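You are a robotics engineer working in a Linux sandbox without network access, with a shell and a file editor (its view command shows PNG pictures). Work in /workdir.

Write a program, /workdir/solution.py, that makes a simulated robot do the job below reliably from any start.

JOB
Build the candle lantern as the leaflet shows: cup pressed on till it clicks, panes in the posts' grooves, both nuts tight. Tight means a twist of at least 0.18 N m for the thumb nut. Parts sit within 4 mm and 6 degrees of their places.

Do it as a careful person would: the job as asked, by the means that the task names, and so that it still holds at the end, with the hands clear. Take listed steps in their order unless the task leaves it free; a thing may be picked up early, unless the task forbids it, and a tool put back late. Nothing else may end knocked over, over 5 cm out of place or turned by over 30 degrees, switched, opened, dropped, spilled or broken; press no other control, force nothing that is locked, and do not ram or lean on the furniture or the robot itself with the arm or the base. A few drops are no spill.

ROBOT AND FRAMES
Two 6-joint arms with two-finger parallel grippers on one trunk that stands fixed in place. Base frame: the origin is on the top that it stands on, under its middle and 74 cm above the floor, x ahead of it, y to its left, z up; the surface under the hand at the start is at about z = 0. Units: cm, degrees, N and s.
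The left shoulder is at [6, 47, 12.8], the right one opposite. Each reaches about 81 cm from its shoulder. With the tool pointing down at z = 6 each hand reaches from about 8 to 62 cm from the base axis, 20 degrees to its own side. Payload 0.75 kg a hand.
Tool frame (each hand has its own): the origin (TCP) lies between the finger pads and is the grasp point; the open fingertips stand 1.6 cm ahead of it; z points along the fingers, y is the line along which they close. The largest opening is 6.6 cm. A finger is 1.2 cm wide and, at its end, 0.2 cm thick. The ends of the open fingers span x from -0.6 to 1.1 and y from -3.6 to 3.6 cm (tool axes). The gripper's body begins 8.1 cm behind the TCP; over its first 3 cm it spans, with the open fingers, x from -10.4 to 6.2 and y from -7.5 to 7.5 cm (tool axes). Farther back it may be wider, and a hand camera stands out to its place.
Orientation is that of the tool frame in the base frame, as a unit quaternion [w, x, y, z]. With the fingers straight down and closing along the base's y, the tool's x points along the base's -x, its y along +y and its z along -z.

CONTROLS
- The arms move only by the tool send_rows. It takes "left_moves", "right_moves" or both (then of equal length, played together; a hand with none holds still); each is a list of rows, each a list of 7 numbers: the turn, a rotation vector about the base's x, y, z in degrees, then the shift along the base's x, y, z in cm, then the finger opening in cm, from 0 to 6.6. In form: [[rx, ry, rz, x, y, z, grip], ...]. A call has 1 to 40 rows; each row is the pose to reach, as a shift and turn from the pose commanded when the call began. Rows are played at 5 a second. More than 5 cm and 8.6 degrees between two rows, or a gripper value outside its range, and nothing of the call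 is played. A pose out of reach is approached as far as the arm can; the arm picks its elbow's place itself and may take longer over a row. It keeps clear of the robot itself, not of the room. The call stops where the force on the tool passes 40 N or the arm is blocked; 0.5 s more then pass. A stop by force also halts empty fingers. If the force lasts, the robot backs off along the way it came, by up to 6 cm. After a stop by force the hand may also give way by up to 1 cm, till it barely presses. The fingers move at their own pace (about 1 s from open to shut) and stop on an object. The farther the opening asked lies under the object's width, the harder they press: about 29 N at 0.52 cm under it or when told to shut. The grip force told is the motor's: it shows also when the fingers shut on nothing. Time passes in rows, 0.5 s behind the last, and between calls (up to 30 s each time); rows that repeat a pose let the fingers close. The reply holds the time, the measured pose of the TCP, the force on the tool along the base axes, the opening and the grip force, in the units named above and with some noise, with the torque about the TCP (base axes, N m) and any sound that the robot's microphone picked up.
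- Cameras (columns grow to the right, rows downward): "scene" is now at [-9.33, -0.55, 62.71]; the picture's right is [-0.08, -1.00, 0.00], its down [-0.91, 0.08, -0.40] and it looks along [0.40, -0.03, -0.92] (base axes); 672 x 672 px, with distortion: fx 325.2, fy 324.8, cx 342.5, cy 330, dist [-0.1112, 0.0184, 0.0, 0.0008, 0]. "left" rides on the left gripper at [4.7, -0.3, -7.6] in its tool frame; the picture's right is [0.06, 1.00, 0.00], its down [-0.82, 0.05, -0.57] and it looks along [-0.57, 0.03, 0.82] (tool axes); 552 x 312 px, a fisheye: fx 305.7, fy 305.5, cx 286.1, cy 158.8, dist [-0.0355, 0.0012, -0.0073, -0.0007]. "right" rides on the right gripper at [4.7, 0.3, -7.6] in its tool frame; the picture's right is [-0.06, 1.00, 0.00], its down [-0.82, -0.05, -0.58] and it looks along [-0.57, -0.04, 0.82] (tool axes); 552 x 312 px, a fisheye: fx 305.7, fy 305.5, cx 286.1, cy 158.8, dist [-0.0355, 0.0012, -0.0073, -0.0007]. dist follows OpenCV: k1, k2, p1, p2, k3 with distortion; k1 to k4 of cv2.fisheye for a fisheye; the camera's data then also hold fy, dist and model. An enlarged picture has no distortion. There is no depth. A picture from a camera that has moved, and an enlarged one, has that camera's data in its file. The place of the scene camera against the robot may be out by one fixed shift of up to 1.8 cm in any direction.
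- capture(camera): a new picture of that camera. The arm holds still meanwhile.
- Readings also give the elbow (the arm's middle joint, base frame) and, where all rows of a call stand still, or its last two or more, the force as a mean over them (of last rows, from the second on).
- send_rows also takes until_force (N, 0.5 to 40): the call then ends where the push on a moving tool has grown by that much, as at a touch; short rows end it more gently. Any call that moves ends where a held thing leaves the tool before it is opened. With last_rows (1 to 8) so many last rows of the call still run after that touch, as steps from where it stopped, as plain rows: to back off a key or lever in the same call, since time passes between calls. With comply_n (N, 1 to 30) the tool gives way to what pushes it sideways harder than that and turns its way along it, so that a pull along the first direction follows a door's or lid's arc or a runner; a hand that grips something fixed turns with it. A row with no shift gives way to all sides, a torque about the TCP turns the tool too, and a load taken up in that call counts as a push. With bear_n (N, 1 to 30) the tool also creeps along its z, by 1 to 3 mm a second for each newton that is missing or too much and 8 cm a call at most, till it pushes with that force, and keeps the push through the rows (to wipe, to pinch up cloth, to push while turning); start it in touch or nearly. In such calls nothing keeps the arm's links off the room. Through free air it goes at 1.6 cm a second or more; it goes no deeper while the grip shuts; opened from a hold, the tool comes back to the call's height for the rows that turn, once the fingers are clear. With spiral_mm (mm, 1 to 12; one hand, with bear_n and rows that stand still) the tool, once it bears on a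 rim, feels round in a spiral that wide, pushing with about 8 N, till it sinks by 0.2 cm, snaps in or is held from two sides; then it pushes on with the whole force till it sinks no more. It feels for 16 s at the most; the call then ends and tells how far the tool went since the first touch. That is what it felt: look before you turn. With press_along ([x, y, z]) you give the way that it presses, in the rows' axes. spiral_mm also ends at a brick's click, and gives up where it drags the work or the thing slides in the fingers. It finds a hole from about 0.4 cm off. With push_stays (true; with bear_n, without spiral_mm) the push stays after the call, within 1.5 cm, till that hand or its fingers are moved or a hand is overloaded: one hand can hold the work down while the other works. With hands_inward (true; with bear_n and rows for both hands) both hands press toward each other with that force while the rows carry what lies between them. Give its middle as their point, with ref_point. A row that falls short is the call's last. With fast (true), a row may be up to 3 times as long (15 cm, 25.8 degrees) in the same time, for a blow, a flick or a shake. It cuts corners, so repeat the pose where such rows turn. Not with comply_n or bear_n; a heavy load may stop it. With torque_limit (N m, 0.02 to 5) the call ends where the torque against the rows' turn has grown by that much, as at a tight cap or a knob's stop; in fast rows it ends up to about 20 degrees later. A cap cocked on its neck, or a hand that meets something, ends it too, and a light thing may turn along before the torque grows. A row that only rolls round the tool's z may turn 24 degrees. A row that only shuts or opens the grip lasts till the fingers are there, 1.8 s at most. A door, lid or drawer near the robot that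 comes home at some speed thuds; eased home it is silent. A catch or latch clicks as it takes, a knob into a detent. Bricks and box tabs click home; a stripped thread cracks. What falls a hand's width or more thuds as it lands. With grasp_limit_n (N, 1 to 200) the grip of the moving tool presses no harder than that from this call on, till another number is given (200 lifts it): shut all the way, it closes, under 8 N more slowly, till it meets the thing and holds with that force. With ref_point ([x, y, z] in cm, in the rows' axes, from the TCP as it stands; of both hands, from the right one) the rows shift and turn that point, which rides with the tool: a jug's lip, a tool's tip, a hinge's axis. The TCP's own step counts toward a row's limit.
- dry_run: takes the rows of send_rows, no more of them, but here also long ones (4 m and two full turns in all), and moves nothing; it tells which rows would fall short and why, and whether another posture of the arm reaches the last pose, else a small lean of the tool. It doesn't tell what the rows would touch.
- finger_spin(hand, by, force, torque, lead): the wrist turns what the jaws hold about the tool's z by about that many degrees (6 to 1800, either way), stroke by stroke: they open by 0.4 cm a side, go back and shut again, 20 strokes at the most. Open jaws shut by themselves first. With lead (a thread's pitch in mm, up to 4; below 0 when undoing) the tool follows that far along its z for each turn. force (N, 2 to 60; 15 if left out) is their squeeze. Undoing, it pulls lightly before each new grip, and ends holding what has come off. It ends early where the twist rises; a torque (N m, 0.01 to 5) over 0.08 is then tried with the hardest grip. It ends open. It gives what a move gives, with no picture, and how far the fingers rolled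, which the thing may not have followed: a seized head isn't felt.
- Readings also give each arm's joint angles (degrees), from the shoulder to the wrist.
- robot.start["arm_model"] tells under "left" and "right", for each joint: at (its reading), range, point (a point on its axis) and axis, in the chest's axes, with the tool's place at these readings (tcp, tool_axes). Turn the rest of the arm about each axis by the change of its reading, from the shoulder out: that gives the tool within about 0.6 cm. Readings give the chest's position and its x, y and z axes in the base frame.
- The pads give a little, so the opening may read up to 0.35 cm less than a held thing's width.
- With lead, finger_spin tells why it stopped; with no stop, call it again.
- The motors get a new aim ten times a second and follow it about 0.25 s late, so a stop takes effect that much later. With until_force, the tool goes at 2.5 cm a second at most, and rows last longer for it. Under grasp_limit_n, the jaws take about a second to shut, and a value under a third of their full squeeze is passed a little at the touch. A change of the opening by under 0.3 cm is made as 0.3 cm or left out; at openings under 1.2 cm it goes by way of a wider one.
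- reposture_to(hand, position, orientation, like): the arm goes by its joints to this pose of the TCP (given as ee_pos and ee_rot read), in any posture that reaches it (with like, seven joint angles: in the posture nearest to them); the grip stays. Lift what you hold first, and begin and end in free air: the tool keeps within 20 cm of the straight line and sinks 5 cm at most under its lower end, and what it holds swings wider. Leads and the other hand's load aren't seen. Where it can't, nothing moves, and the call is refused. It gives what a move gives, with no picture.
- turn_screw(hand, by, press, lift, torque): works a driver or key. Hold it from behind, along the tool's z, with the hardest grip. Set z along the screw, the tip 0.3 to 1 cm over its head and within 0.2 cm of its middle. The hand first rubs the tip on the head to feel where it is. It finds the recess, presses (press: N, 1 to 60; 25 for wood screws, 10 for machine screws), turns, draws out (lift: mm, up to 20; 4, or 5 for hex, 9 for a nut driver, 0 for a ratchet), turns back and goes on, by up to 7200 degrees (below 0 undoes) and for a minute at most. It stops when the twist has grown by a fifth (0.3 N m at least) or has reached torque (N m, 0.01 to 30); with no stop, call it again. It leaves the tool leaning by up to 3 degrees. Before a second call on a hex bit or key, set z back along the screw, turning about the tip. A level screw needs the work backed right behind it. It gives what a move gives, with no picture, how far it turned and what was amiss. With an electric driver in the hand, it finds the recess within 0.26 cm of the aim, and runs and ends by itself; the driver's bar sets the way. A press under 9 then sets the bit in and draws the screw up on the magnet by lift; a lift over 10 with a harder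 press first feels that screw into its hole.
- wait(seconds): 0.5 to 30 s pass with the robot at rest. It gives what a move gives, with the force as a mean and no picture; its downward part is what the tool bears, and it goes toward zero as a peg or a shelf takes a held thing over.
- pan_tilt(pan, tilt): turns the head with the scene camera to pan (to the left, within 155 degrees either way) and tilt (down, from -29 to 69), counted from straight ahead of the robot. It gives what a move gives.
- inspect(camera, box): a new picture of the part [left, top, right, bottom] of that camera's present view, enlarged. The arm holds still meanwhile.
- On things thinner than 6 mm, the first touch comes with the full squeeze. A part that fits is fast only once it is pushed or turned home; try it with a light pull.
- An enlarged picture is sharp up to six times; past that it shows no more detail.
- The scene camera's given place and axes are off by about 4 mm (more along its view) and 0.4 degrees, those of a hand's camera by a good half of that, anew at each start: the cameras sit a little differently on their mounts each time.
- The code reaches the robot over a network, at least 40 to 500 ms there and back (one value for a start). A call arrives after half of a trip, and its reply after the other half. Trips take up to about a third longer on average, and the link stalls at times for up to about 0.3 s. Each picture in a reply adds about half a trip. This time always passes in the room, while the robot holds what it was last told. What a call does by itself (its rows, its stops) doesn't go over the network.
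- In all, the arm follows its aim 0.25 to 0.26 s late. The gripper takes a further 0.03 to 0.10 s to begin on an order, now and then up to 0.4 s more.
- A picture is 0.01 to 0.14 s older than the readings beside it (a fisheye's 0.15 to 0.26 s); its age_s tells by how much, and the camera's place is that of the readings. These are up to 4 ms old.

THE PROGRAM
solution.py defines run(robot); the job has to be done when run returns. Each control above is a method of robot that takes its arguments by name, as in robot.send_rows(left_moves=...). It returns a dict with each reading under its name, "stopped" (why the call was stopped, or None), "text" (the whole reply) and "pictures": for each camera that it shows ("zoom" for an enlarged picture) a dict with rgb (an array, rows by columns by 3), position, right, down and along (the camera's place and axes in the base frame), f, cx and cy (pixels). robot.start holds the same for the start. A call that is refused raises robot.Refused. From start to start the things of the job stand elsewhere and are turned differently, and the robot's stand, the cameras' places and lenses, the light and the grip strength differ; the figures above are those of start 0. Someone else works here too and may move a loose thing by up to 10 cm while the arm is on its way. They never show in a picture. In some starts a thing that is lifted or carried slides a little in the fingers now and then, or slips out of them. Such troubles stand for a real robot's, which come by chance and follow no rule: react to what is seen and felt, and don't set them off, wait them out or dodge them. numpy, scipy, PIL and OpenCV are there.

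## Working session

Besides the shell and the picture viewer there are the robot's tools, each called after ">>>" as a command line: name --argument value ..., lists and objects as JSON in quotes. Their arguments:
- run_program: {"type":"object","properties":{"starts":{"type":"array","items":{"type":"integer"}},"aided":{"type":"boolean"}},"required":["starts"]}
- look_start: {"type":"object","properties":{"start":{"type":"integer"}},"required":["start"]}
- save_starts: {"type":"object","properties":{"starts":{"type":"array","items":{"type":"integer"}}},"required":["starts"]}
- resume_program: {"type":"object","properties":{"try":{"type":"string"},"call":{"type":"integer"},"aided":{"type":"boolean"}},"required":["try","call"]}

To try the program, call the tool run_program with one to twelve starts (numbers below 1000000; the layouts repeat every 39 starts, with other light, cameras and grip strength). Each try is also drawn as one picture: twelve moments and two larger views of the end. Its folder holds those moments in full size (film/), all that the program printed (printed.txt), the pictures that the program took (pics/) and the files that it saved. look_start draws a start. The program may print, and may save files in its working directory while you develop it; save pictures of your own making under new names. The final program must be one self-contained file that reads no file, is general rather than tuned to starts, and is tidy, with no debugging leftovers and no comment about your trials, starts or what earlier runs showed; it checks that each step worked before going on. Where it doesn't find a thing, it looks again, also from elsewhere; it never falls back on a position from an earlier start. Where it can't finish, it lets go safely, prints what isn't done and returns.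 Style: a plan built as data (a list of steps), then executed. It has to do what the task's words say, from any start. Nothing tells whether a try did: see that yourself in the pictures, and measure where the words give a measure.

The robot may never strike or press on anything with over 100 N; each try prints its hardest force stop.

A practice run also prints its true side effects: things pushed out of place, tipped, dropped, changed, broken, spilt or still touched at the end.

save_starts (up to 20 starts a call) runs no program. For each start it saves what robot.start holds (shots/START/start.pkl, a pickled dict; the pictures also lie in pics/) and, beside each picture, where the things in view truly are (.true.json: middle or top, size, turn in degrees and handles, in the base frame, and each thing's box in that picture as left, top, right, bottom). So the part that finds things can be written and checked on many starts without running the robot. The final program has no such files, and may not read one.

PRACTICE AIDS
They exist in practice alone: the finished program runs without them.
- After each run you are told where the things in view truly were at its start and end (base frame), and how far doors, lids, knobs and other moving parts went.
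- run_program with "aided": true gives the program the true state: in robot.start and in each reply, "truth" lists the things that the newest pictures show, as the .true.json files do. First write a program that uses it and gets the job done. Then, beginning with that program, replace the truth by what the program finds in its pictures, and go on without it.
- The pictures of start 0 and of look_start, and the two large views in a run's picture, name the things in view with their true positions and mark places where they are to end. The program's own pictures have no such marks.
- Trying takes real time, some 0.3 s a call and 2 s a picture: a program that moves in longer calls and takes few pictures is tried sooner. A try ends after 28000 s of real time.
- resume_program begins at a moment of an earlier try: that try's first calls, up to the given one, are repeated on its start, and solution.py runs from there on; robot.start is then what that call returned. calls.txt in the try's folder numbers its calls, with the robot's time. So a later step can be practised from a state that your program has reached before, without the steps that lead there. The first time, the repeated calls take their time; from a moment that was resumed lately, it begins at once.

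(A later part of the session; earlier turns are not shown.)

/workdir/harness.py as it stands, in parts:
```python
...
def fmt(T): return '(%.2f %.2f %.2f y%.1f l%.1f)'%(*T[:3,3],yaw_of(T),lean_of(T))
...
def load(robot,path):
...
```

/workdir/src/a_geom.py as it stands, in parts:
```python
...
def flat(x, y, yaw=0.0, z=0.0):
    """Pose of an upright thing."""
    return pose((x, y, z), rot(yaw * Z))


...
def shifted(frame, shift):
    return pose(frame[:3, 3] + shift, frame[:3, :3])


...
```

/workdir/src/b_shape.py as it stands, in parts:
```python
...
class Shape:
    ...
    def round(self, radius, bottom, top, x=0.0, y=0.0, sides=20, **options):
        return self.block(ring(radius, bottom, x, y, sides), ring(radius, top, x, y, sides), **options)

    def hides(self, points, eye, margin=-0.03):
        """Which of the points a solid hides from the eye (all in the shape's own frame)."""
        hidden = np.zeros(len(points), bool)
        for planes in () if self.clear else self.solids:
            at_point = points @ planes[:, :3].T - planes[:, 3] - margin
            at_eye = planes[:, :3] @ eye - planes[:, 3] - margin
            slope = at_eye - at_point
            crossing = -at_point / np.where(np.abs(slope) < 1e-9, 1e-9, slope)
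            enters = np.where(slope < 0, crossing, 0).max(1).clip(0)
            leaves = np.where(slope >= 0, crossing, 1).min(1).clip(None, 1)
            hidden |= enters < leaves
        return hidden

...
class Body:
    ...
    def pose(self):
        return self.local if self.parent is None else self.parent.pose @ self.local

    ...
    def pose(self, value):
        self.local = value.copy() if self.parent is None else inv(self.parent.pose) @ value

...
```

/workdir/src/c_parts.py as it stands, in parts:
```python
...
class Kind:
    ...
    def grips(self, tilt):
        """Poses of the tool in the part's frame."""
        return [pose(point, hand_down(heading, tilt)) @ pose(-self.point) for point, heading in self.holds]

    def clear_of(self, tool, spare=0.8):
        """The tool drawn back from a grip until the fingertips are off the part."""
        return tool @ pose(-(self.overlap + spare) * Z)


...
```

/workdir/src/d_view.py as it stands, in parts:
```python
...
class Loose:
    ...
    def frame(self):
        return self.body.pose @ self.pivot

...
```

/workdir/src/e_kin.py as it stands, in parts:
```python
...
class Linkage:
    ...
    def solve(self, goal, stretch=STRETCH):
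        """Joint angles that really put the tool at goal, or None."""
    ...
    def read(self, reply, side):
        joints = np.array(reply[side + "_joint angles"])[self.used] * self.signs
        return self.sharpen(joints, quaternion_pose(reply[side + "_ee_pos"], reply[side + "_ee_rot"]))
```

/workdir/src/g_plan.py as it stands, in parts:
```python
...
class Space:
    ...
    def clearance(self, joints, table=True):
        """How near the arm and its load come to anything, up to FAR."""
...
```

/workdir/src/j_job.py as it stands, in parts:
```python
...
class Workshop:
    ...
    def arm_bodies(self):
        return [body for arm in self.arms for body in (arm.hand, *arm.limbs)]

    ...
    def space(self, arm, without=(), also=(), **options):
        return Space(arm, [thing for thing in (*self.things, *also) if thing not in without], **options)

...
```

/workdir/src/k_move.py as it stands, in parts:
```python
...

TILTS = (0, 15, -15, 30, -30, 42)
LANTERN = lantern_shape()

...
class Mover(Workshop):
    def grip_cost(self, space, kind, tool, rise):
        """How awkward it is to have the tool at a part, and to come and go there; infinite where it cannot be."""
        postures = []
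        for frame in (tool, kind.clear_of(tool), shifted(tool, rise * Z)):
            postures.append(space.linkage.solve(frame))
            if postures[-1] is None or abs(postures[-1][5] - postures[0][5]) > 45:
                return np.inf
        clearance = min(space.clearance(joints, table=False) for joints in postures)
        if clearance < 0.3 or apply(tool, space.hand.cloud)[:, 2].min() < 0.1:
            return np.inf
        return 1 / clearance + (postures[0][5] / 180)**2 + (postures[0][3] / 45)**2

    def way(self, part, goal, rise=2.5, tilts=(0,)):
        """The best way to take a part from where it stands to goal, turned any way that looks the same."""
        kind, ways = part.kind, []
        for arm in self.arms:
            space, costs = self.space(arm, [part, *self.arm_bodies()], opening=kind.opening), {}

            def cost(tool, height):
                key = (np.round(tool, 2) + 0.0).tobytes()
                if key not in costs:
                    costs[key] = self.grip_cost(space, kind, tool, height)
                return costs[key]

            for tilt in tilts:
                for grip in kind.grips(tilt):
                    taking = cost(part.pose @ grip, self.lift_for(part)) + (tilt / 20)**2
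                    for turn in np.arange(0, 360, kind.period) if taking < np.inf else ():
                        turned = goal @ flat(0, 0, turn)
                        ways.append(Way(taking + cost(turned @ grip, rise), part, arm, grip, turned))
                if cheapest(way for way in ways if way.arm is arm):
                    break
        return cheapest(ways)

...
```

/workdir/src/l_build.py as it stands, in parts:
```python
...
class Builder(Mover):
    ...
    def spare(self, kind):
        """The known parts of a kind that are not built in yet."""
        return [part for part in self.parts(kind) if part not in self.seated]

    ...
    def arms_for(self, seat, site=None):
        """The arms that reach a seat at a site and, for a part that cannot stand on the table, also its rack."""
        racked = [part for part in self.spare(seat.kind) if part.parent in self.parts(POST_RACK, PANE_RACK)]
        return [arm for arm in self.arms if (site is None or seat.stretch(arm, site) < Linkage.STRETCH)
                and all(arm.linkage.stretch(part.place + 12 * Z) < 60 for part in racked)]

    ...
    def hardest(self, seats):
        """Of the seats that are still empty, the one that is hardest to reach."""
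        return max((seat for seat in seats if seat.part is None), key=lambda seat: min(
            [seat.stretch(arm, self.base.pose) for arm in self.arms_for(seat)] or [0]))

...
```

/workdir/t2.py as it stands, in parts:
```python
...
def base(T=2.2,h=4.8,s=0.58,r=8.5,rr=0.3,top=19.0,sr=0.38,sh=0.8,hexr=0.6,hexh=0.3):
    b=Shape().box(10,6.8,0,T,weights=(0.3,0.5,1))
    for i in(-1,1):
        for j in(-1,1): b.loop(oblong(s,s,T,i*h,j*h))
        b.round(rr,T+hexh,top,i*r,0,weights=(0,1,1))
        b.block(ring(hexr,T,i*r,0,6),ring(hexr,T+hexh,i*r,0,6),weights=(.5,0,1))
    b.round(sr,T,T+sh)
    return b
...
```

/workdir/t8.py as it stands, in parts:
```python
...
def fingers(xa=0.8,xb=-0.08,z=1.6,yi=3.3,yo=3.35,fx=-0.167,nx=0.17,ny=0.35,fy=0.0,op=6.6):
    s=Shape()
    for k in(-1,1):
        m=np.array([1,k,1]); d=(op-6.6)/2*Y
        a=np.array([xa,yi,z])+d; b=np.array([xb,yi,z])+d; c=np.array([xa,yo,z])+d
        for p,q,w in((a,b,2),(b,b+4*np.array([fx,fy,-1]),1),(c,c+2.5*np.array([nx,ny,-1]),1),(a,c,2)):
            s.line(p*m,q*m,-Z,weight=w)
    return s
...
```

View /workdir/pics/m.png

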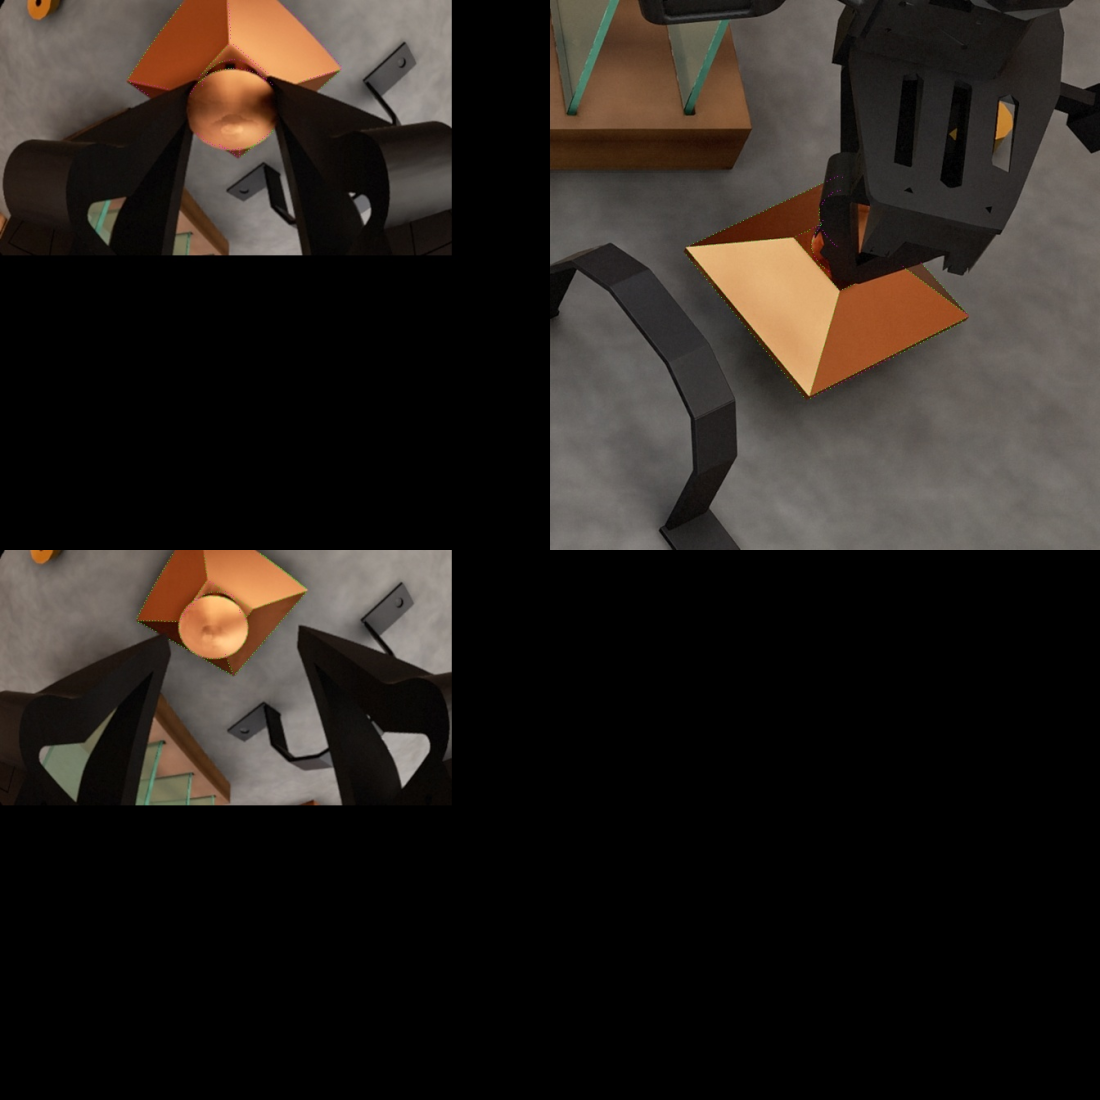

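```bash
cd /workdir && grep -E "EXTRA|STOPPED" runs/034_start*/log.txt | cut -c1-200; python - <<'EOF'
import sys,json
last=-5
for l in open('/workdir/runs/034_start44/truth.txt'):
    n,T=json.loads(l)
    if n>=650 and n>last+1: pass
    if n>=650 and len([t for t in T if 'nut' in t[0]])==2 and n>last+1:
        last=n; print(n,' '.join('%s %s y%d t%d %s|'%(t[0].split()[0][:5],t[1],t[2],t[3],t[4][0]) for t in T if any(k in t[0] for k in('nut','strap','frame','base'))))
EOF
```

```text
runs/034_start39/log.txt:[91 190s] EXTRA ['heard: snap'] ["left joints allow a turn about the tool's z of", 'heard']
runs/034_start44/log.txt:[77 137s] EXTRA ['heard: snap'] ["right joints allow a turn about the tool's z of", 'heard']
runs/034_start46/log.txt:[96 168s] EXTRA ['heard: snap'] ["left joints allow a turn about the tool's z of", 'heard']
652 lante [15.8, -6.0, 9.5] y-134 t0 0.0| top [15.9, -6.1, 16.0] y46 t0 15.2| strap [15.9, -6.2, 20.7] y-134 t1 16.8| thumb [29.7, -16.4, 0.8] y30 t0 0.0| thumb [43.1, -49.9, 0.8] y27 t0 0.0|
655 lante [15.8, -6.0, 9.5] y-134 t0 0.0| top [15.9, -6.1, 16.0] y46 t0 15.2| strap [15.9, -6.2, 20.7] y-134 t1 16.8| thumb [29.7, -16.4, 0.8] y30 t0 0.0| thumb [43.1, -49.9, 0.8] y27 t0 0.0|
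657 lante [15.8, -6.0, 9.5] y-134 t0 0.0| top [15.9, -6.1, 16.0] y46 t0 15.2| strap [15.9, -6.2, 20.7] y-134 t1 16.8| thumb [29.7, -16.4, 0.8] y30 t0 0.0| thumb [43.1, -49.9, 0.8] y27 t0 0.0|
664 lante [15.8, -6.0, 9.5] y-134 t0 0.0| top [15.9, -6.1, 16.0] y46 t0 15.2| strap [15.9, -6.2, 20.7] y-134 t1 16.8| thumb [21.5, 0.3, 21.2] y47 t1 20.4| thumb [43.1, -49.9, 0.8] y27 t0 0.0|
667 lante [15.8, -6.0, 9.5] y-134 t0 0.0| top [15.9, -6.1, 16.0] y46 t0 15.2| strap [15.9, -6.2, 20.7] y-134 t1 16.8| thumb [21.8, 0.0, 20.4] y46 t0 19.6| thumb [43.1, -49.9, 0.8] y27 t0 0.0|
678 lante [15.8, -6.0, 9.5] y-134 t0 0.0| top [15.9, -6.1, 16.0] y46 t0 15.2| strap [15.9, -6.2, 20.7] y-134 t1 16.8| thumb [21.8, 0.0, 20.2] y47 t1 19.3| thumb [43.1, -49.9, 0.8] y27 t0 0.0|
693 lante [15.9, -6.1, 9.5] y-134 t0 0.0| top [15.9, -6.2, 16.0] y46 t0 15.2| strap [15.9, -6.2, 20.6] y-134 t0 16.8| thumb [21.8, 0.0, 18.5] y46 t0 17.7| thumb [43.1, -49.9, 0.8] y27 t0 0.0|
696 lante [15.9, -6.1, 9.5] y-134 t0 0.0| top [15.9, -6.2, 16.0] y46 t0 15.2| strap [15.9, -6.2, 20.6] y-134 t0 16.8| thumb [21.8, 0.0, 18.5] y46 t0 17.7| thumb [43.1, -49.9, 0.8] y27 t0 0.0|
700 lante [15.9, -6.1, 9.5] y-134 t0 0.0| top [15.9, -6.2, 16.0] y46 t0 15.2| strap [15.9, -6.2, 20.6] y-134 t0 16.8| thumb [21.8, 0.0, 18.5] y46 t0 17.7| thumb [43.1, -49.9, 0.8] y27 t0 0.0|
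708 lante [15.9, -6.1, 9.5] y-134 t0 0.0| top [15.9, -6.2, 16.0] y46 t0 15.2| strap [15.9, -6.2, 20.6] y-134 t0 16.8| thumb [21.8, 0.0, 18.5] y46 t0 17.7| thumb [10.0, -12.2, 21.6] y88 t0 20.8|
712 lante [15.9, -6.1, 9.5] y-134 t0 0.0| top [15.9, -6.2, 16.0] y46 t0 15.2| strap [15.9, -6.2, 20.6] y-134 t0 16.8| thumb [21.8, 0.0, 18.5] y46 t0 17.7| thumb [9.9, -12.3, 20.4] y87 t0 19.6|
727 lante [15.8, -6.2, 9.5] y-134 t0 0.0| top [15.9, -6.2, 16.0] y46 t0 15.2| strap [15.8, -6.3, 20.6] y-134 t0 16.8| thumb [21.7, -0.1, 18.5] y46 t0 17.7| thumb [9.9, -12.3, 18.5] y87 t0 17.7|
730 lante [15.8, -6.2, 9.5] y-134 t0 0.0| top [15.9, -6.2, 16.0] y46 t0 15.2| strap [15.8, -6.3, 20.6] y-134 t0 16.8| thumb [21.7, -0.1, 18.5] y46 t0 17.7| thumb [9.9, -12.3, 18.5] y87 t0 17.7|
750 lante [15.9, -6.2, 9.5] y-134 t0 0.0| top [15.9, -6.2, 16.0] y46 t0 15.2| strap [15.9, -6.3, 20.6] y-134 t0 16.8| thumb [21.8, -0.1, 18.4] y-12 t0 17.6| thumb [9.9, -12.3, 18.5] y87 t0 17.7|
768 lante [15.9, -6.3, 9.5] y-135 t0 0.0| top [16.0, -6.4, 16.0] y45 t0 15.2| strap [15.9, -6.4, 20.6] y-135 t0 16.8| thumb [21.9, -0.3, 18.3] y-70 t0 17.5| thumb [9.9, -12.3, 18.5] y86 t0 17.7|
785 lante [15.9, -6.3, 9.5] y-135 t0 0.0| top [16.0, -6.4, 16.0] y45 t0 15.2| strap [15.9, -6.5, 20.6] y-135 t0 16.8| thumb [22.0, -0.4, 18.1] y-128 t0 17.3| thumb [9.9, -12.3, 18.5] y86 t0 17.7|
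806 lante [15.9, -6.3, 9.5] y-135 t0 0.0| top [16.0, -6.4, 16.0] y45 t0 15.2| strap [15.9, -6.4, 20.6] y-135 t0 16.8| thumb [22.0, -0.3, 18.0] y175 t0 17.2| thumb [9.9, -12.3, 18.5] y86 t0 17.7|
816 lante [16.0, -6.4, 9.5] y-136 t0 0.0| top [16.0, -6.5, 16.0] y44 t0 15.2| strap [16.0, -6.6, 20.6] y-136 t0 16.8| thumb [22.1, -0.5, 18.0] y36 t0 17.2| thumb [9.9, -12.4, 18.5] y85 t0 17.7|
820 lante [16.0, -6.4, 9.5] y-136 t0 0.0| top [16.0, -6.5, 16.0] y44 t0 15.2| strap [16.0, -6.6, 20.6] y-136 t0 16.8| thumb [22.1, -0.5, 18.0] y36 t0 17.2| thumb [9.9, -12.4, 18.5] y85 t0 17.7|
838 lante [15.9, -6.4, 9.5] y-136 t0 0.0| top [16.0, -6.5, 16.0] y44 t0 15.2| strap [15.9, -6.6, 20.6] y-136 t0 16.8| thumb [22.1, -0.5, 18.0] y36 t0 17.2| thumb [9.8, -12.4, 18.4] y-32 t0 17.6|
858 lante [15.9, -6.5, 9.5] y-136 t0 0.0| top [16.0, -6.5, 16.0] y44 t0 15.2| strap [15.9, -6.6, 20.6] y-136 t0 16.8| thumb [22.1, -0.6, 18.0] y36 t0 17.2| thumb [9.8, -12.4, 18.2] y-148 t0 17.4|
875 lante [15.9, -6.5, 9.5] y-136 t0 0.0| top [15.9, -6.6, 16.0] y44 t0 15.2| strap [15.9, -6.7, 20.6] y-136 t0 16.8| thumb [22.0, -0.6, 18.0] y36 t0 17.2| thumb [9.8, -12.5, 18.1] y96 t0 17.3|
889 lante [15.9, -6.7, 9.5] y-135 t0 0.0| top [15.9, -6.8, 16.0] y45 t0 15.2| strap [16.0, -6.6, 20.6] y-136 t0 16.8| thumb [21.9, -0.7, 18.0] y36 t0 17.2| thumb [9.9, -12.7, 18.0] y-143 t0 17.2|
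957 lante [15.9, -6.8, 9.5] y-135 t0 0.0| top [15.9, -6.8, 16.0] y45 t0 15.2| strap [15.9, -6.7, 20.6] y-135 t0 16.8| thumb [21.9, -0.8, 18.0] y37 t0 17.2| thumb [9.9, -12.8, 18.0] y-22 t0 17.2|
1011 lante [15.8, -6.8, 9.5] y-135 t0 0.0| top [15.8, -6.8, 16.0] y45 t0 15.2| strap [15.9, -6.7, 20.6] y-136 t0 16.8| thumb [21.9, -0.8, 18.0] y36 t0 17.2| thumb [9.7, -12.7, 17.9] y159 t0 17.1|
1015 lante [15.8, -6.8, 9.5] y-135 t0 0.0| top [15.8, -6.8, 16.0] y45 t0 15.2| strap [15.9, -6.7, 20.6] y-136 t0 16.8| thumb [21.9, -0.8, 18.0] y36 t0 17.2| thumb [9.7, -12.7, 17.9] y159 t0 17.1|
1079 lante [15.8, -6.9, 9.5] y-136 t0 0.0| top [15.9, -6.9, 16.0] y44 t0 15.2| strap [15.9, -6.8, 20.6] y-137 t0 16.8| thumb [22.0, -1.0, 17.9] y179 t0 17.1| thumb [9.7, -12.8, 17.9] y158 t0 17.1|
1141 lante [15.9, -6.9, 9.5] y-136 t0 0.0| top [15.9, -6.9, 16.0] y44 t0 15.2| strap [15.9, -6.8, 20.6] y-135 t0 16.8| thumb [22.0, -0.9, 17.9] y-12 t0 17.1| thumb [9.8, -12.8, 17.9] y159 t0 17.1|
1164 lante [15.9, -6.9, 9.5] y-136 t0 0.0| top [15.9, -6.9, 16.0] y44 t0 15.2| strap [15.9, -6.8, 20.6] y-135 t0 16.8| thumb [22.0, -1.0, 17.9] y-58 t0 17.1| thumb [9.8, -12.8, 17.9] y159 t0 17.1|
1168 lante [15.9, -6.9, 9.5] y-136 t0 0.0| top [15.9, -6.9, 16.0] y44 t0 15.2| strap [15.9, -6.8, 20.6] y-135 t0 16.8| thumb [22.0, -1.0, 17.9] y-58 t0 17.1| thumb [9.8, -12.8, 17.9] y159 t0 17.1|
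1200 lante [15.9, -6.9, 9.5] y-136 t0 0.0| top [15.8, -6.9, 16.0] y44 t0 15.2| strap [15.9, -6.7, 20.6] y-136 t0 16.8| thumb [22.0, -1.0, 17.9] y-58 t0 17.1| thumb [9.7, -12.8, 17.9] y68 t0 17.1|
1207 lante [15.9, -6.9, 9.5] y-136 t0 0.0| top [15.8, -6.9, 16.0] y44 t0 15.2| strap [15.9, -6.7, 20.6] y-136 t0 16.8| thumb [22.0, -1.0, 17.9] y-58 t0 17.1| thumb [9.7, -12.8, 17.9] y68 t0 17.1|
1210 lante [15.9, -6.9, 9.5] y-136 t0 0.0| top [15.8, -6.9, 16.0] y44 t0 15.2| strap [15.9, -6.7, 20.6] y-136 t0 16.8| thumb [22.0, -1.0, 17.9] y-58 t0 17.1| thumb [9.7, -12.8, 17.9] y68 t0 17.1|
1224 lante [15.8, -6.9, 9.5] y-136 t0 0.0| top [15.7, -6.9, 16.0] y43 t0 15.2| strap [15.8, -6.7, 20.6] y-136 t0 16.8| thumb [21.9, -1.0, 17.9] y-58 t0 17.1| thumb [9.6, -12.7, 17.9] y61 t0 17.1|
1229 lante [15.8, -6.9, 9.5] y-136 t0 0.0| top [15.7, -6.9, 16.0] y43 t0 15.2| strap [15.8, -6.7, 20.6] y-136 t0 16.8| thumb [21.9, -1.0, 17.9] y-58 t0 17.1| thumb [9.6, -12.7, 17.9] y61 t0 17.1|
1231 lante [15.8, -6.9, 9.5] y-136 t0 0.0| top [15.7, -6.9, 16.0] y43 t0 15.2| strap [15.8, -6.7, 20.6] y-136 t0 16.8| thumb [21.9, -1.0, 17.9] y-58 t0 17.1| thumb [9.6, -12.7, 17.9] y61 t0 17.1|
1234 lante [15.8, -6.9, 9.5] y-136 t0 0.0| top [15.7, -6.9, 16.0] y43 t0 15.2| strap [15.8, -6.7, 20.6] y-136 t0 16.8| thumb [21.9, -1.0, 17.9] y-58 t0 17.1| thumb [9.6, -12.7, 17.9] y61 t0 17.1|
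1237 lante [15.8, -6.9, 9.5] y-136 t0 0.0| top [15.7, -6.9, 16.0] y43 t0 15.2| strap [15.8, -6.7, 20.6] y-136 t0 16.8| thumb [21.9, -1.0, 17.9] y-58 t0 17.1| thumb [9.6, -12.7, 17.9] y61 t0 17.1|
1240 lante [15.8, -6.9, 9.5] y-136 t0 0.0| top [15.7, -6.9, 16.0] y43 t0 15.2| strap [15.8, -6.7, 20.6] y-136 t0 16.8| thumb [21.9, -1.0, 17.9] y-58 t0 17.1| thumb [9.6, -12.7, 17.9] y61 t0 17.1|
```

```bash
cd /workdir
python - <<'EOF'
p='/workdir/src/b_shape.py'; s=open(p).read()
s=s.replace("""            slope = at_eye - at_point
""","""            if at_eye.max() < 0.5:
                continue
            slope = at_eye - at_point
""")
s=s.replace('''"""Which of the points a solid hides from the eye (all in the shape's own frame)."""''','''"""Which of the points a solid, other than the eye's own housing, hides (all in the shape's own frame)."""''')
open(p,'w').write(s)
EOF
ls runs/034_start46/*.pkl; cat > t25.py <<'EOF'
from harness import *
b,plan,k=load(None,sys.argv[1]); name,action,seats,stage=plan[k]
seat=b.hardest(seats); print(seat.name,fmt(b.base.pose))
for part in b.spare(seat.kind):
  for arm in b.arms_for(seat):
    kind=part.kind; space=b.space(arm,[part,*b.arm_bodies()],opening=kind.opening)
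    for grip in kind.grips(0):
        print('take',b.grip_cost(space,kind,part.pose@grip,3.5))
        for turn in (0,180):
            tool=b.base.pose@seat.frame@flat(0,0,turn)@grip
            js=[arm.linkage.solve(f) for f in(tool,kind.clear_of(tool),shifted(tool,seat.rise*Z))]
            print(arm.side,turn,[None if j is None else (j.round().tolist(),round(space.clearance(j,False),2)) for j in js])
EOF
python t25.py $(ls -t runs/034_start46/*.pkl | head -1 | sed 's/runs.//'); cat t24.py
```

```text
runs/034_start46/state_0.pkl
runs/034_start46/state_100.pkl
runs/034_start46/state_133.pkl
runs/034_start46/state_17.pkl
runs/034_start46/state_192.pkl
runs/034_start46/state_222.pkl
runs/034_start46/state_249.pkl
runs/034_start46/state_279.pkl
runs/034_start46/state_42.pkl
runs/034_start46/state_421.pkl
runs/034_start46/state_473.pkl
runs/034_start46/state_5.pkl
runs/034_start46/state_524.pkl
pane 2 (15.96 -6.04 0.00 y45.4 l0.0)
take inf
right 0 [([80.0, 8.0, 101.0, 1.0, 72.0, -57.0], np.float64(0.36)), ([80.0, 6.0, 94.0, 1.0, 82.0, -57.0], np.float64(1.44)), ([80.0, 6.0, 74.0, 1.0, 101.0, -57.0], 2.5)]
right 180 [([80.0, 7.0, 102.0, 1.0, 71.0, 123.0], np.float64(0.36)), ([80.0, 5.0, 95.0, 1.0, 81.0, 123.0], np.float64(1.44)), ([80.0, 5.0, 75.0, 1.0, 100.0, 123.0], 2.5)]
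take inf
right 0 [([80.0, 7.0, 102.0, 1.0, 71.0, 123.0], np.float64(0.36)), ([80.0, 5.0, 95.0, 1.0, 81.0, 123.0], np.float64(1.44)), ([80.0, 5.0, 75.0, 1.0, 100.0, 123.0], 2.5)]
right 180 [([80.0, 8.0, 101.0, 1.0, 72.0, -57.0], np.float64(0.36)), ([80.0, 6.0, 94.0, 1.0, 82.0, -57.0], np.float64(1.44)), ([80.0, 6.0, 74.0, 1.0, 101.0, -57.0], 2.5)]
from dry import *
import traceback
s=int(sys.argv[1]); b=build(s,int(sys.argv[2]) if len(sys.argv)>2 else 0)
def near(sp,arm,j):
    tool=sp.linkage.real(j); T=[t for t in b.things if t not in b.arm_bodies()]
    mv=[('hand',sp.hand,tool)]+[('load',s,tool@l) for s,l in sp.load]+[('limb',l.shape,f) for l,f in zip(arm.limbs,sp.linkage.limb_poses(j))]
    return [(n,t.name,round(g,2)) for n,s,f in mv for t in b.things if t not in(arm.hand,*arm.limbs) and not t.rides_on(arm.hand) and not(n=='limb' and t is arm.pedestal) and (g:=gap(s,f,t.shape,t.pose))<2]
_route=Space.route
def route(self,goal):
    try: return _route(self,goal)
    except Trouble:
        for j in(self.arm.joints,goal): print(j,self.linkage.real(j)[:3,3],self.clearance(j),near(self,self.arm,j))
        raise
Space.route=route
for name,action,*args in make_plan()[2:]:
    try: action(b,*args) if name!="find the hidden parts" else None
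    except Trouble as e: print(name,e); break
print(OUT)
if isinstance(args[0],list) and action is Builder.install:
    seat=[x for x in args[0] if x.part is None][0]
    for part in b.spare(seat.kind):
      for arm in b.arms:
        sp=b.space(arm,[part,*b.arm_bodies()],opening=seat.kind.opening)
        G=seat.kind.grips(0)[::max(1,len(seat.kind.holds)//4)]
        print(arm.side,part.place,np.array([b.grip_cost(sp,seat.kind,part.pose@g,3.5) for g in G]),np.array([b.grip_cost(sp,seat.kind,b.base.pose@seat.frame@g,seat.rise) for g in G]))
```

```bash
cd /workdir && python - <<'EOF'
p='/workdir/src/k_move.py'; s=open(p).read()
s=s.replace("if clearance < 0.3 or","if clearance < 0.2 or")
s=s.replace("TILTS = (0, 15, -15, 30, -30, 42)","TILTS = (0, 15, -15, 30, -30, 42)\nLEANS = (0, 6, -6, 12, -12)")
s=s.replace("def way(self, part, goal, rise=2.5, tilts=(0,)):","def way(self, part, goal, rise=2.5, tilts=LEANS):")
open(p,'w').write(s)
EOF
export OMP_NUM_THREADS=1 OPENBLAS_NUM_THREADS=1; (python dry.py 1 $(seq 0 2 38) > dry_a.txt 2>&1 &  /usr/bin/time -v python dry.py 1 $(seq 1 2 38) > dry_b.txt 2>&1; wait) ; sort -n dry_a.txt dry_b.txt | grep -E "^[0-9]|Maximum res" | cut -c1-420
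```

```text
(no output)
```

```bash
cd /workdir && cat dry_a.txt dry_b.txt | head -20
```

```text
Traceback (most recent call last):
  File "/workdir/dry.py", line 4, in <module>
    from t21 import truths,Bot,NAMES
ImportError: cannot import name 'NAMES' from 't21' (/workdir/t21.py)
bash: line 322: /usr/bin/time: No such file or directory
```

```bash
cd /workdir && cat t21.py | head -20; cat >> harness.py <<'EOF'
NAMES={'lantern base':BASE,'beeswax candle':CANDLE,'corner post':CORNER_POST,'glass pane':GLASS,'top frame':TOP_FRAME,'copper hood':HOOD,'strap handle':STRAP,'candle cup':CUP,'thumb nut':NUT}
EOF
python - <<'EOF'
p='/workdir/dry.py'; s=open(p).read()
s=s.replace("from t21 import truths,Bot,NAMES","""NAMES={'lantern base':BASE,'beeswax candle':CANDLE,'corner post':CORNER_POST,'glass pane':GLASS,'top frame':TOP_FRAME,'copper hood':HOOD,'strap handle':STRAP,'candle cup':CUP,'thumb nut':NUT}
class Bot:
    def __init__(s,st): s.start=st""")
open(p,'w').write(s)
EOF
cat > dryall.sh <<'EOF'
#!/bin/bash
# dryall.sh SEED [layouts]
cd /workdir; export OMP_NUM_THREADS=1 OPENBLAS_NUM_THREADS=1; seed=$1; shift; L=${@:-$(seq 0 38)}
echo $L | tr ' ' '\n' | xargs -P2 -n1 python dry.py $seed > dry_$seed.txt 2>&1
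sort -n dry_$seed.txt | sed -E 's/\.\]/]/g; s/\. / /g; s/\[ /[/g; s/ \[35, 35\]//g; s/CARRY/C/g; s/SHIFT/S/g; s/right/r/g; s/ left / l /g; s/\x27//g' | cut -c1-400
EOF
chmod +x dryall.sh; ./dryall.sh 1
```

```text
# offline survey on shots (whole picture only; zoom = same picture)
from harness import *
import harness
harness.log=lambda *a:None
Sight.measure=harness._measure
class Bot:
    def __init__(s,st): s.start=st
def truths(s):
    T={}
    for f in glob.glob(f'shots/{s}/pics/*.true.json'):
        for t in json.load(open(f))['things']: T[(t['name'],tuple(np.round(t['centre'][:2])))]=t
    return list(T.values())
if __name__=='__main__':
  for s in map(int,sys.argv[1:]):
    st=pickle.load(open(f'shots/{s}/start.pkl','rb')); shop=Workshop(Bot(st)); S=shop.sight; t0=time.time()
    v=View(st['pictures']['scene'],S.head); S.view=lambda *a:v
    T=truths(s); out=[]
    def stock(rack):
        for k,l in rack.kind.stock: shop.things.append(Part(k,l,rack))
    for k in (LEAFLET,*LARGE,*SMALL):
0 ok 20s lrllllrrrrlrrrr max (3.5, pane) | C 1.8 [16 -7] 45.0 40 1.5 [nut] | S nut r 0.8 [12 -4] [16 -24] | span 70 | span 70
1 ok 25s llllllrrrrlrrrr max (3.5, pane) | S cup r 3.6 [36 -7] [8 20] | C 1.8 [16 -7] 45.0 -39 1.5 [hood] | S hood r 0.8 [16 -1] [30 -18] | span 70 | span 70
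2 ok 32s rlllllrrrrlrrrr max (3.5, pane) | S candle r 4.3 [47 -21] [8 18] | C 1.8 [16 -6] 45.0 46 1.5 [hood] | S hood r 1.1 [28 -15] [26 -22] | span 70 | span 70
3 ok 18s llllllrrrrlrrrr max (3.8, pane) | C 1.7 [16 -5] 45.0 -46 1.5 [nut] | S nut r 2.0 [24 -12] [28 -20] | S nut l 1.8 [38 23] [34 -4]
4 FAIL slide pane 1 in: there is no way to move the strap 12s llllll max (2.9, cup) | C 2.1 [16 -6] 45.0 -45 3.5 [strap]
5 ok 21s rrllllrrrrlrrrr max (3.4, pane) | C 0.3 [26.5 7 ] 15.0 -2 1.5 [] | C 2.0 [16 -6] 45.0 30 1.5 [nut] | S nut r 0.8 [24 -13] [30 -16] | span 70 | span 70
6 ok 17s rrllllrrrrlrrrr max (3.5, pane) | C 1.8 [16 -6] 45.0 -69 1.5 [hood] | S hood r 0.8 [9 -9] [50 -30]
7 ok 19s llllllrrrrlrrrr max (3.8, pane) | C 2.8 [19 -7] 30.0 -60 1.5 [hood, strap] | S strap r 1.0 [24 -18] [28 -20] | S hood r 1.2 [31 -7] [32 -28] | S nut l 3.9 [55 6] [36 -2] | span 70 | span 70
8 ok 24s lrllllrrrrlrrrr max (3.5, pane) | C 0.8 [23.5 4 ] 30.0 -52 1.5 [] | C 2.0 [16 -6] 45.0 15 1.5 [strap] | S strap r 0.9 [24 -20] [24 -24] | span 70 | span 70
9 ok 19s llllllrrrrlrrrr max (3.8, pane) | C 1.7 [16 -6] 45.0 -40 1.5 [strap] | S strap r 1.2 [7 -13] [18 -26] | S nut l 3.5 [50 -1] [36 -2]
10 ok 17s lrllllrrrrlrrrr max (3.5, pane) | C 1.1 [16 -6] 45.0 28 1.5 []
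11 ok 21s lrllllrrrrlrrrr max (3.5, pane) | C 1.3 [19 4] 90.0 24 1.5 [hood] | S hood r 0.8 [19 -1] [8 -20] | C 1.7 [16 -6] 45.0 -45 1.5 [hood] | S hood r 0.8 [8 -20] [18 -26]
12 ok 98s llllllrrrrrrrrr max (3.9, pane) | C 0.3 [34 13] 165.0 73 1.5 [35, 55] [] | C 7.4 [25 -14] 45.0 60 3.5 [35, 55] [hood, nut] | S hood r 1.2 [27 -2] [8 -22] | S nut r 1.1 [16 -25] [26 -32] | S frame l 1.0 [33 35] [14 8] | span 60 | span 60
13 ok 43s llllllrrrrlrrrr max (3.5, pane) | C 0.3 [34 13] 60.0 1 1.5 [] | S candle l 4.2 [38 34] [22 28] | C 2.9 [19 -7] 30.0 -30 1.5 [hood, nut] | S hood r 0.8 [10 -11] [22 -22] | S nut r 1.0 [20 4] [8 -22] | span 70 | span 70
14 ok 22s llllllrrrrlrrrr max (4.6, candle) | C 0.3 [32.5 10 ] 30.0 -37 1.5 [] | C 0.6 [16 -6] 45.0 15 1.5 [] | S nut r 3.2 [63 -18] [40 -8] | span 70 | span 70
15 ok 33s lrllllrrrrlrrrr max (3.5, pane) | C 2.3 [22 4] 15.0 -85 1.5 [strap, nut] | S strap r 1.2 [18 2] [12 -22] | S nut r 1.8 [30 -8] [30 -16] | C 2.6 [16 -6] 45.0 30 1.5 [strap, nut] | S strap r 1.0 [12 -22] [18 -26] | S nut r 2.2 [30 -16] [30 -14]
16 FAIL press the cup on: the l arm has no free way 7s l max (1.3, cup) | 
17 FAIL put post 2 in: the l arm has no free way 17s lrll max (1.4, post) | C 1.3 [17.5 5 ] 15.0 -88 1.5 [nut] | S nut r 1.2 [24 -3] [20 -24]
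18 FAIL put post 2 in: the l arm has no free way 36s rlll max (1.8, cup) | C 3.6 [29.5 8 ] 30.0 43 1.5 [35, 55] [candle, nut] | S candle l 0.8 [21 1] [8 20] | S nut r 0.8 [15 2] [34 -6]
19 ok 21s llllllrrrrlrrrr max (3.4, pane) | C 0.3 [26.5 8 ] 150.0 2 1.5 [] | C 1.8 [19 -7] 30.0 -120 1.5 [nut] | S nut r 1.5 [25 -21] [20 -24] | span 70 | span 70
20 FAIL press the cup on: the base cannot be brought within reach 2s  max 0 | 
21 ok 19s lrllllrrrrlrrrr max (3.5, pane) | C 0.3 [29.5 10 ] 75.0 -2 1.5 [] | C 1.8 [16 -7] 45.0 -30 1.5 [hood] | S hood r 0.8 [17 -10] [20 -24] | span 70 | span 70
22 ok 23s rrllllrrrrlrrlr max (3.5, pane) | C 3.5 [16 -6] 45.0 -48 1.5 [hood, nut, nut] | S hood r 0.8 [5 -19] [30 -40] | S nut r 1.7 [17 -6] [18 -24] | S nut l 1.4 [16 9] [18 24] | span 70 | span 70
23 FAIL slide pane 1 in: the r arm has no free way 33s llllll max (1.3, post) | C 1.6 [34 16] 15.0 -7 1.5 [] | S candle r 3.1 [28 -34] [8 20] | C 2.7 [16 -6] 45.0 30 1.5 [strap, nut] | S strap r 1.0 [28 -4] [14 -24] | S nut r 1.3 [13 -4] [14 -24]
24 ok 19s llllllrrrrlrrrr max (3.8, pane) | C 1.7 [19 -7] 30.0 -60 1.5 [hood] | S hood r 0.8 [17 -12] [20 -24] | span 70 | span 70
25 ok 19s rrllllrrrrlrrrr max (3.5, pane) | C 0.3 [25 6] 30.0 29 1.5 [] | C 0.4 [16 -6] 45.0 15 1.5 [] | span 70 | span 70
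26 FAIL press the cup on: the l arm has no free way 5s l max (1.3, cup) | 
27 ok 20s llllllrrrrlrrrr max (3.4, pane) | C 0.3 [26.5 7 ] 105.0 2 1.5 [] | C 1.9 [17.5 -6 ] 165.0 60 1.5 [hood] | S hood r 0.8 [18 -16] [18 -24]
28 ok 20s llllllrrrrlrrrr max (3.9, pane) | C 0.3 [37 14] 60.0 -9 1.5 [] | C 1.8 [16 -7] 45.0 -15 1.5 [nut] | S nut r 0.9 [16 -15] [24 -22] | span 70 | span 70
29 ok 21s lrllllrrrrlrrrr max (3.9, pane) | C 0.3 [20.5 4 ] 105.0 2 1.5 [] | C 2.1 [16 -5] 45.0 -60 1.5 [nut] | S nut r 0.8 [14 -18] [12 -22]
30 ok 29s rrllllrrrrlrrrr max (3.5, pane) | C 0.3 [32.5 10 ] 45.0 -9 1.5 [] | C 2.6 [16 -6] 45.0 0 1.5 [hood, nut] | S hood r 0.8 [23 -10] [32 -12] | S nut r 0.8 [7 -11] [14 -24] | span 70 | span 70
31 ok 20s rrllllrrrrlrrrr max (3.4, pane) | C 0.4 [23.5 5 ] 15.0 -1 1.5 [] | C 0.8 [19 -7] 30.0 15 1.5 [] | span 70 | span 70
32 ok 16s llllllrrrrllrrr max (3.5, pane) | C 2.8 [16 -6] 45.0 -55 1.5 [nut] | S nut r 0.8 [10 -15] [14 -24]
33 FAIL press the cup on: the l arm has no free way 6s l max (1.2, cup) | 
34 ok 25s llllllrrrrlrrrr max (3.8, pane) | C 0.3 [34 13] 165.0 36 1.5 [35, 55] [] | C 1.7 [16 -6] 45.0 60 1.5 [35, 55] [hood] | S hood r 1.2 [28 -4] [32 -22] | span 70 | span 70
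35 ok 22s llllllrrrrlrrrr max (3.5, pane) | C 0.3 [34 11] 135.0 39 1.5 [] | C 1.8 [19 -7] 30.0 -105 1.5 [hood] | S hood r 0.9 [26 -7] [18 -26] | span 70 | span 70
36 ok 28s lrllllrrrrlrrrr max (4.0, candle) | C 2.9 [16 -7] 45.0 -101 1.5 [hood, nut] | S hood r 0.8 [12 -20] [20 -26] | S nut r 1.3 [13 -11] [28 -20] | span 70 | span 70
37 FAIL press the cup on: the l arm has no free way 7s l max (1.3, cup) | 
38 ok 19s llllllrrrrllrrr max (3.9, pane) | S cup l 2.3 [32 -10] [48 20] | C 2.7 [16 -6] 45.0 -40 1.5 [nut] | S nut r 1.1 [26 -2] [34 -8] | span 70 | span 70
```

```bash
cd /workdir; export OMP_NUM_THREADS=1; for s in 16 26 33 17 18 23; do echo == $s; python t24.py $s 1 2>&1 | sed 's/np.float64//g' | head -3 | cut -c1-330; done
```

```text
== 16
[-75.71  15.37 103.62   1.59  54.71  11.49] [15.5   6.3   5.42] 2.4999771084567954 []
[-46.8   46.17  46.53   3.38  80.81  -3.55] [45.23  4.56  7.62] 1.800016753899797 [('load', 'base', (1.8))]
press the cup on the left arm has no free way
== 26
[-34.58  12.84 106.21  -1.77  61.94 -12.99] [37.53 25.3   5.4 ] 2.3687719997301473 []
[-48.06  36.49  62.91  -1.77  81.6    6.54] [40.84  8.29  7.6 ] 1.5529216285727605 [('hand', 'base', (1.55)), ('load', 'base', (1.55)), ('load', 'base', (1.8))]
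press the cup on the left arm has no free way
== 33
[-63.61  10.41 112.17   2.46  55.21   2.43] [21.79 13.77  5.4 ] 2.5 []
[-51.51  46.82  46.51   2.46  84.46  -7.46] [40.07  2.62  7.6 ] 1.5527841306743104 [('hand', 'base', (1.55)), ('load', 'base', (1.55)), ('load', 'base', (1.8))]
press the cup on the left arm has no free way
== 17
[-22.84  17.78  77.51  -3.09  85.48  68.45] [47.5  29.55 16.8 ] 1.9999946770586092 [('load', 'post rack', (2.0))]
[-80.39  26.14  64.41  -3.09  90.22  -4.1 ] [14.17 -1.12 16.8 ] 1.4500243504775678 [('load', 'base', (1.8)), ('load', 'cup', (1.45))]
put post 2 in the left arm has no free way
== 18
[-22.44  18.06  76.5    4.    84.29  67.77] [47.5  29.55 16.8 ] 2.000012497870121 []
[-64.1   31.18  55.49   4.    92.18  -3.89] [27.87  1.23 16.8 ] 1.4499706761613447 [('load', 'base', (1.8)), ('load', 'cup', (1.45))]
put post 2 in the left arm has no free way
== 23
[81.7  22.83 93.81  0.64 63.01 -6.93] [12.69 -3.45  4.55] 2.4999976605119985 []
[ 71.79  -9.47 138.26   0.64  50.86 -61.84] [ 13.82 -23.83   4.55] 0.20571720101070556 [('hand', 'strap', (0.21)), ('load', 'strap', (0.21))]
slide pane 1 in the right arm has no free way
```

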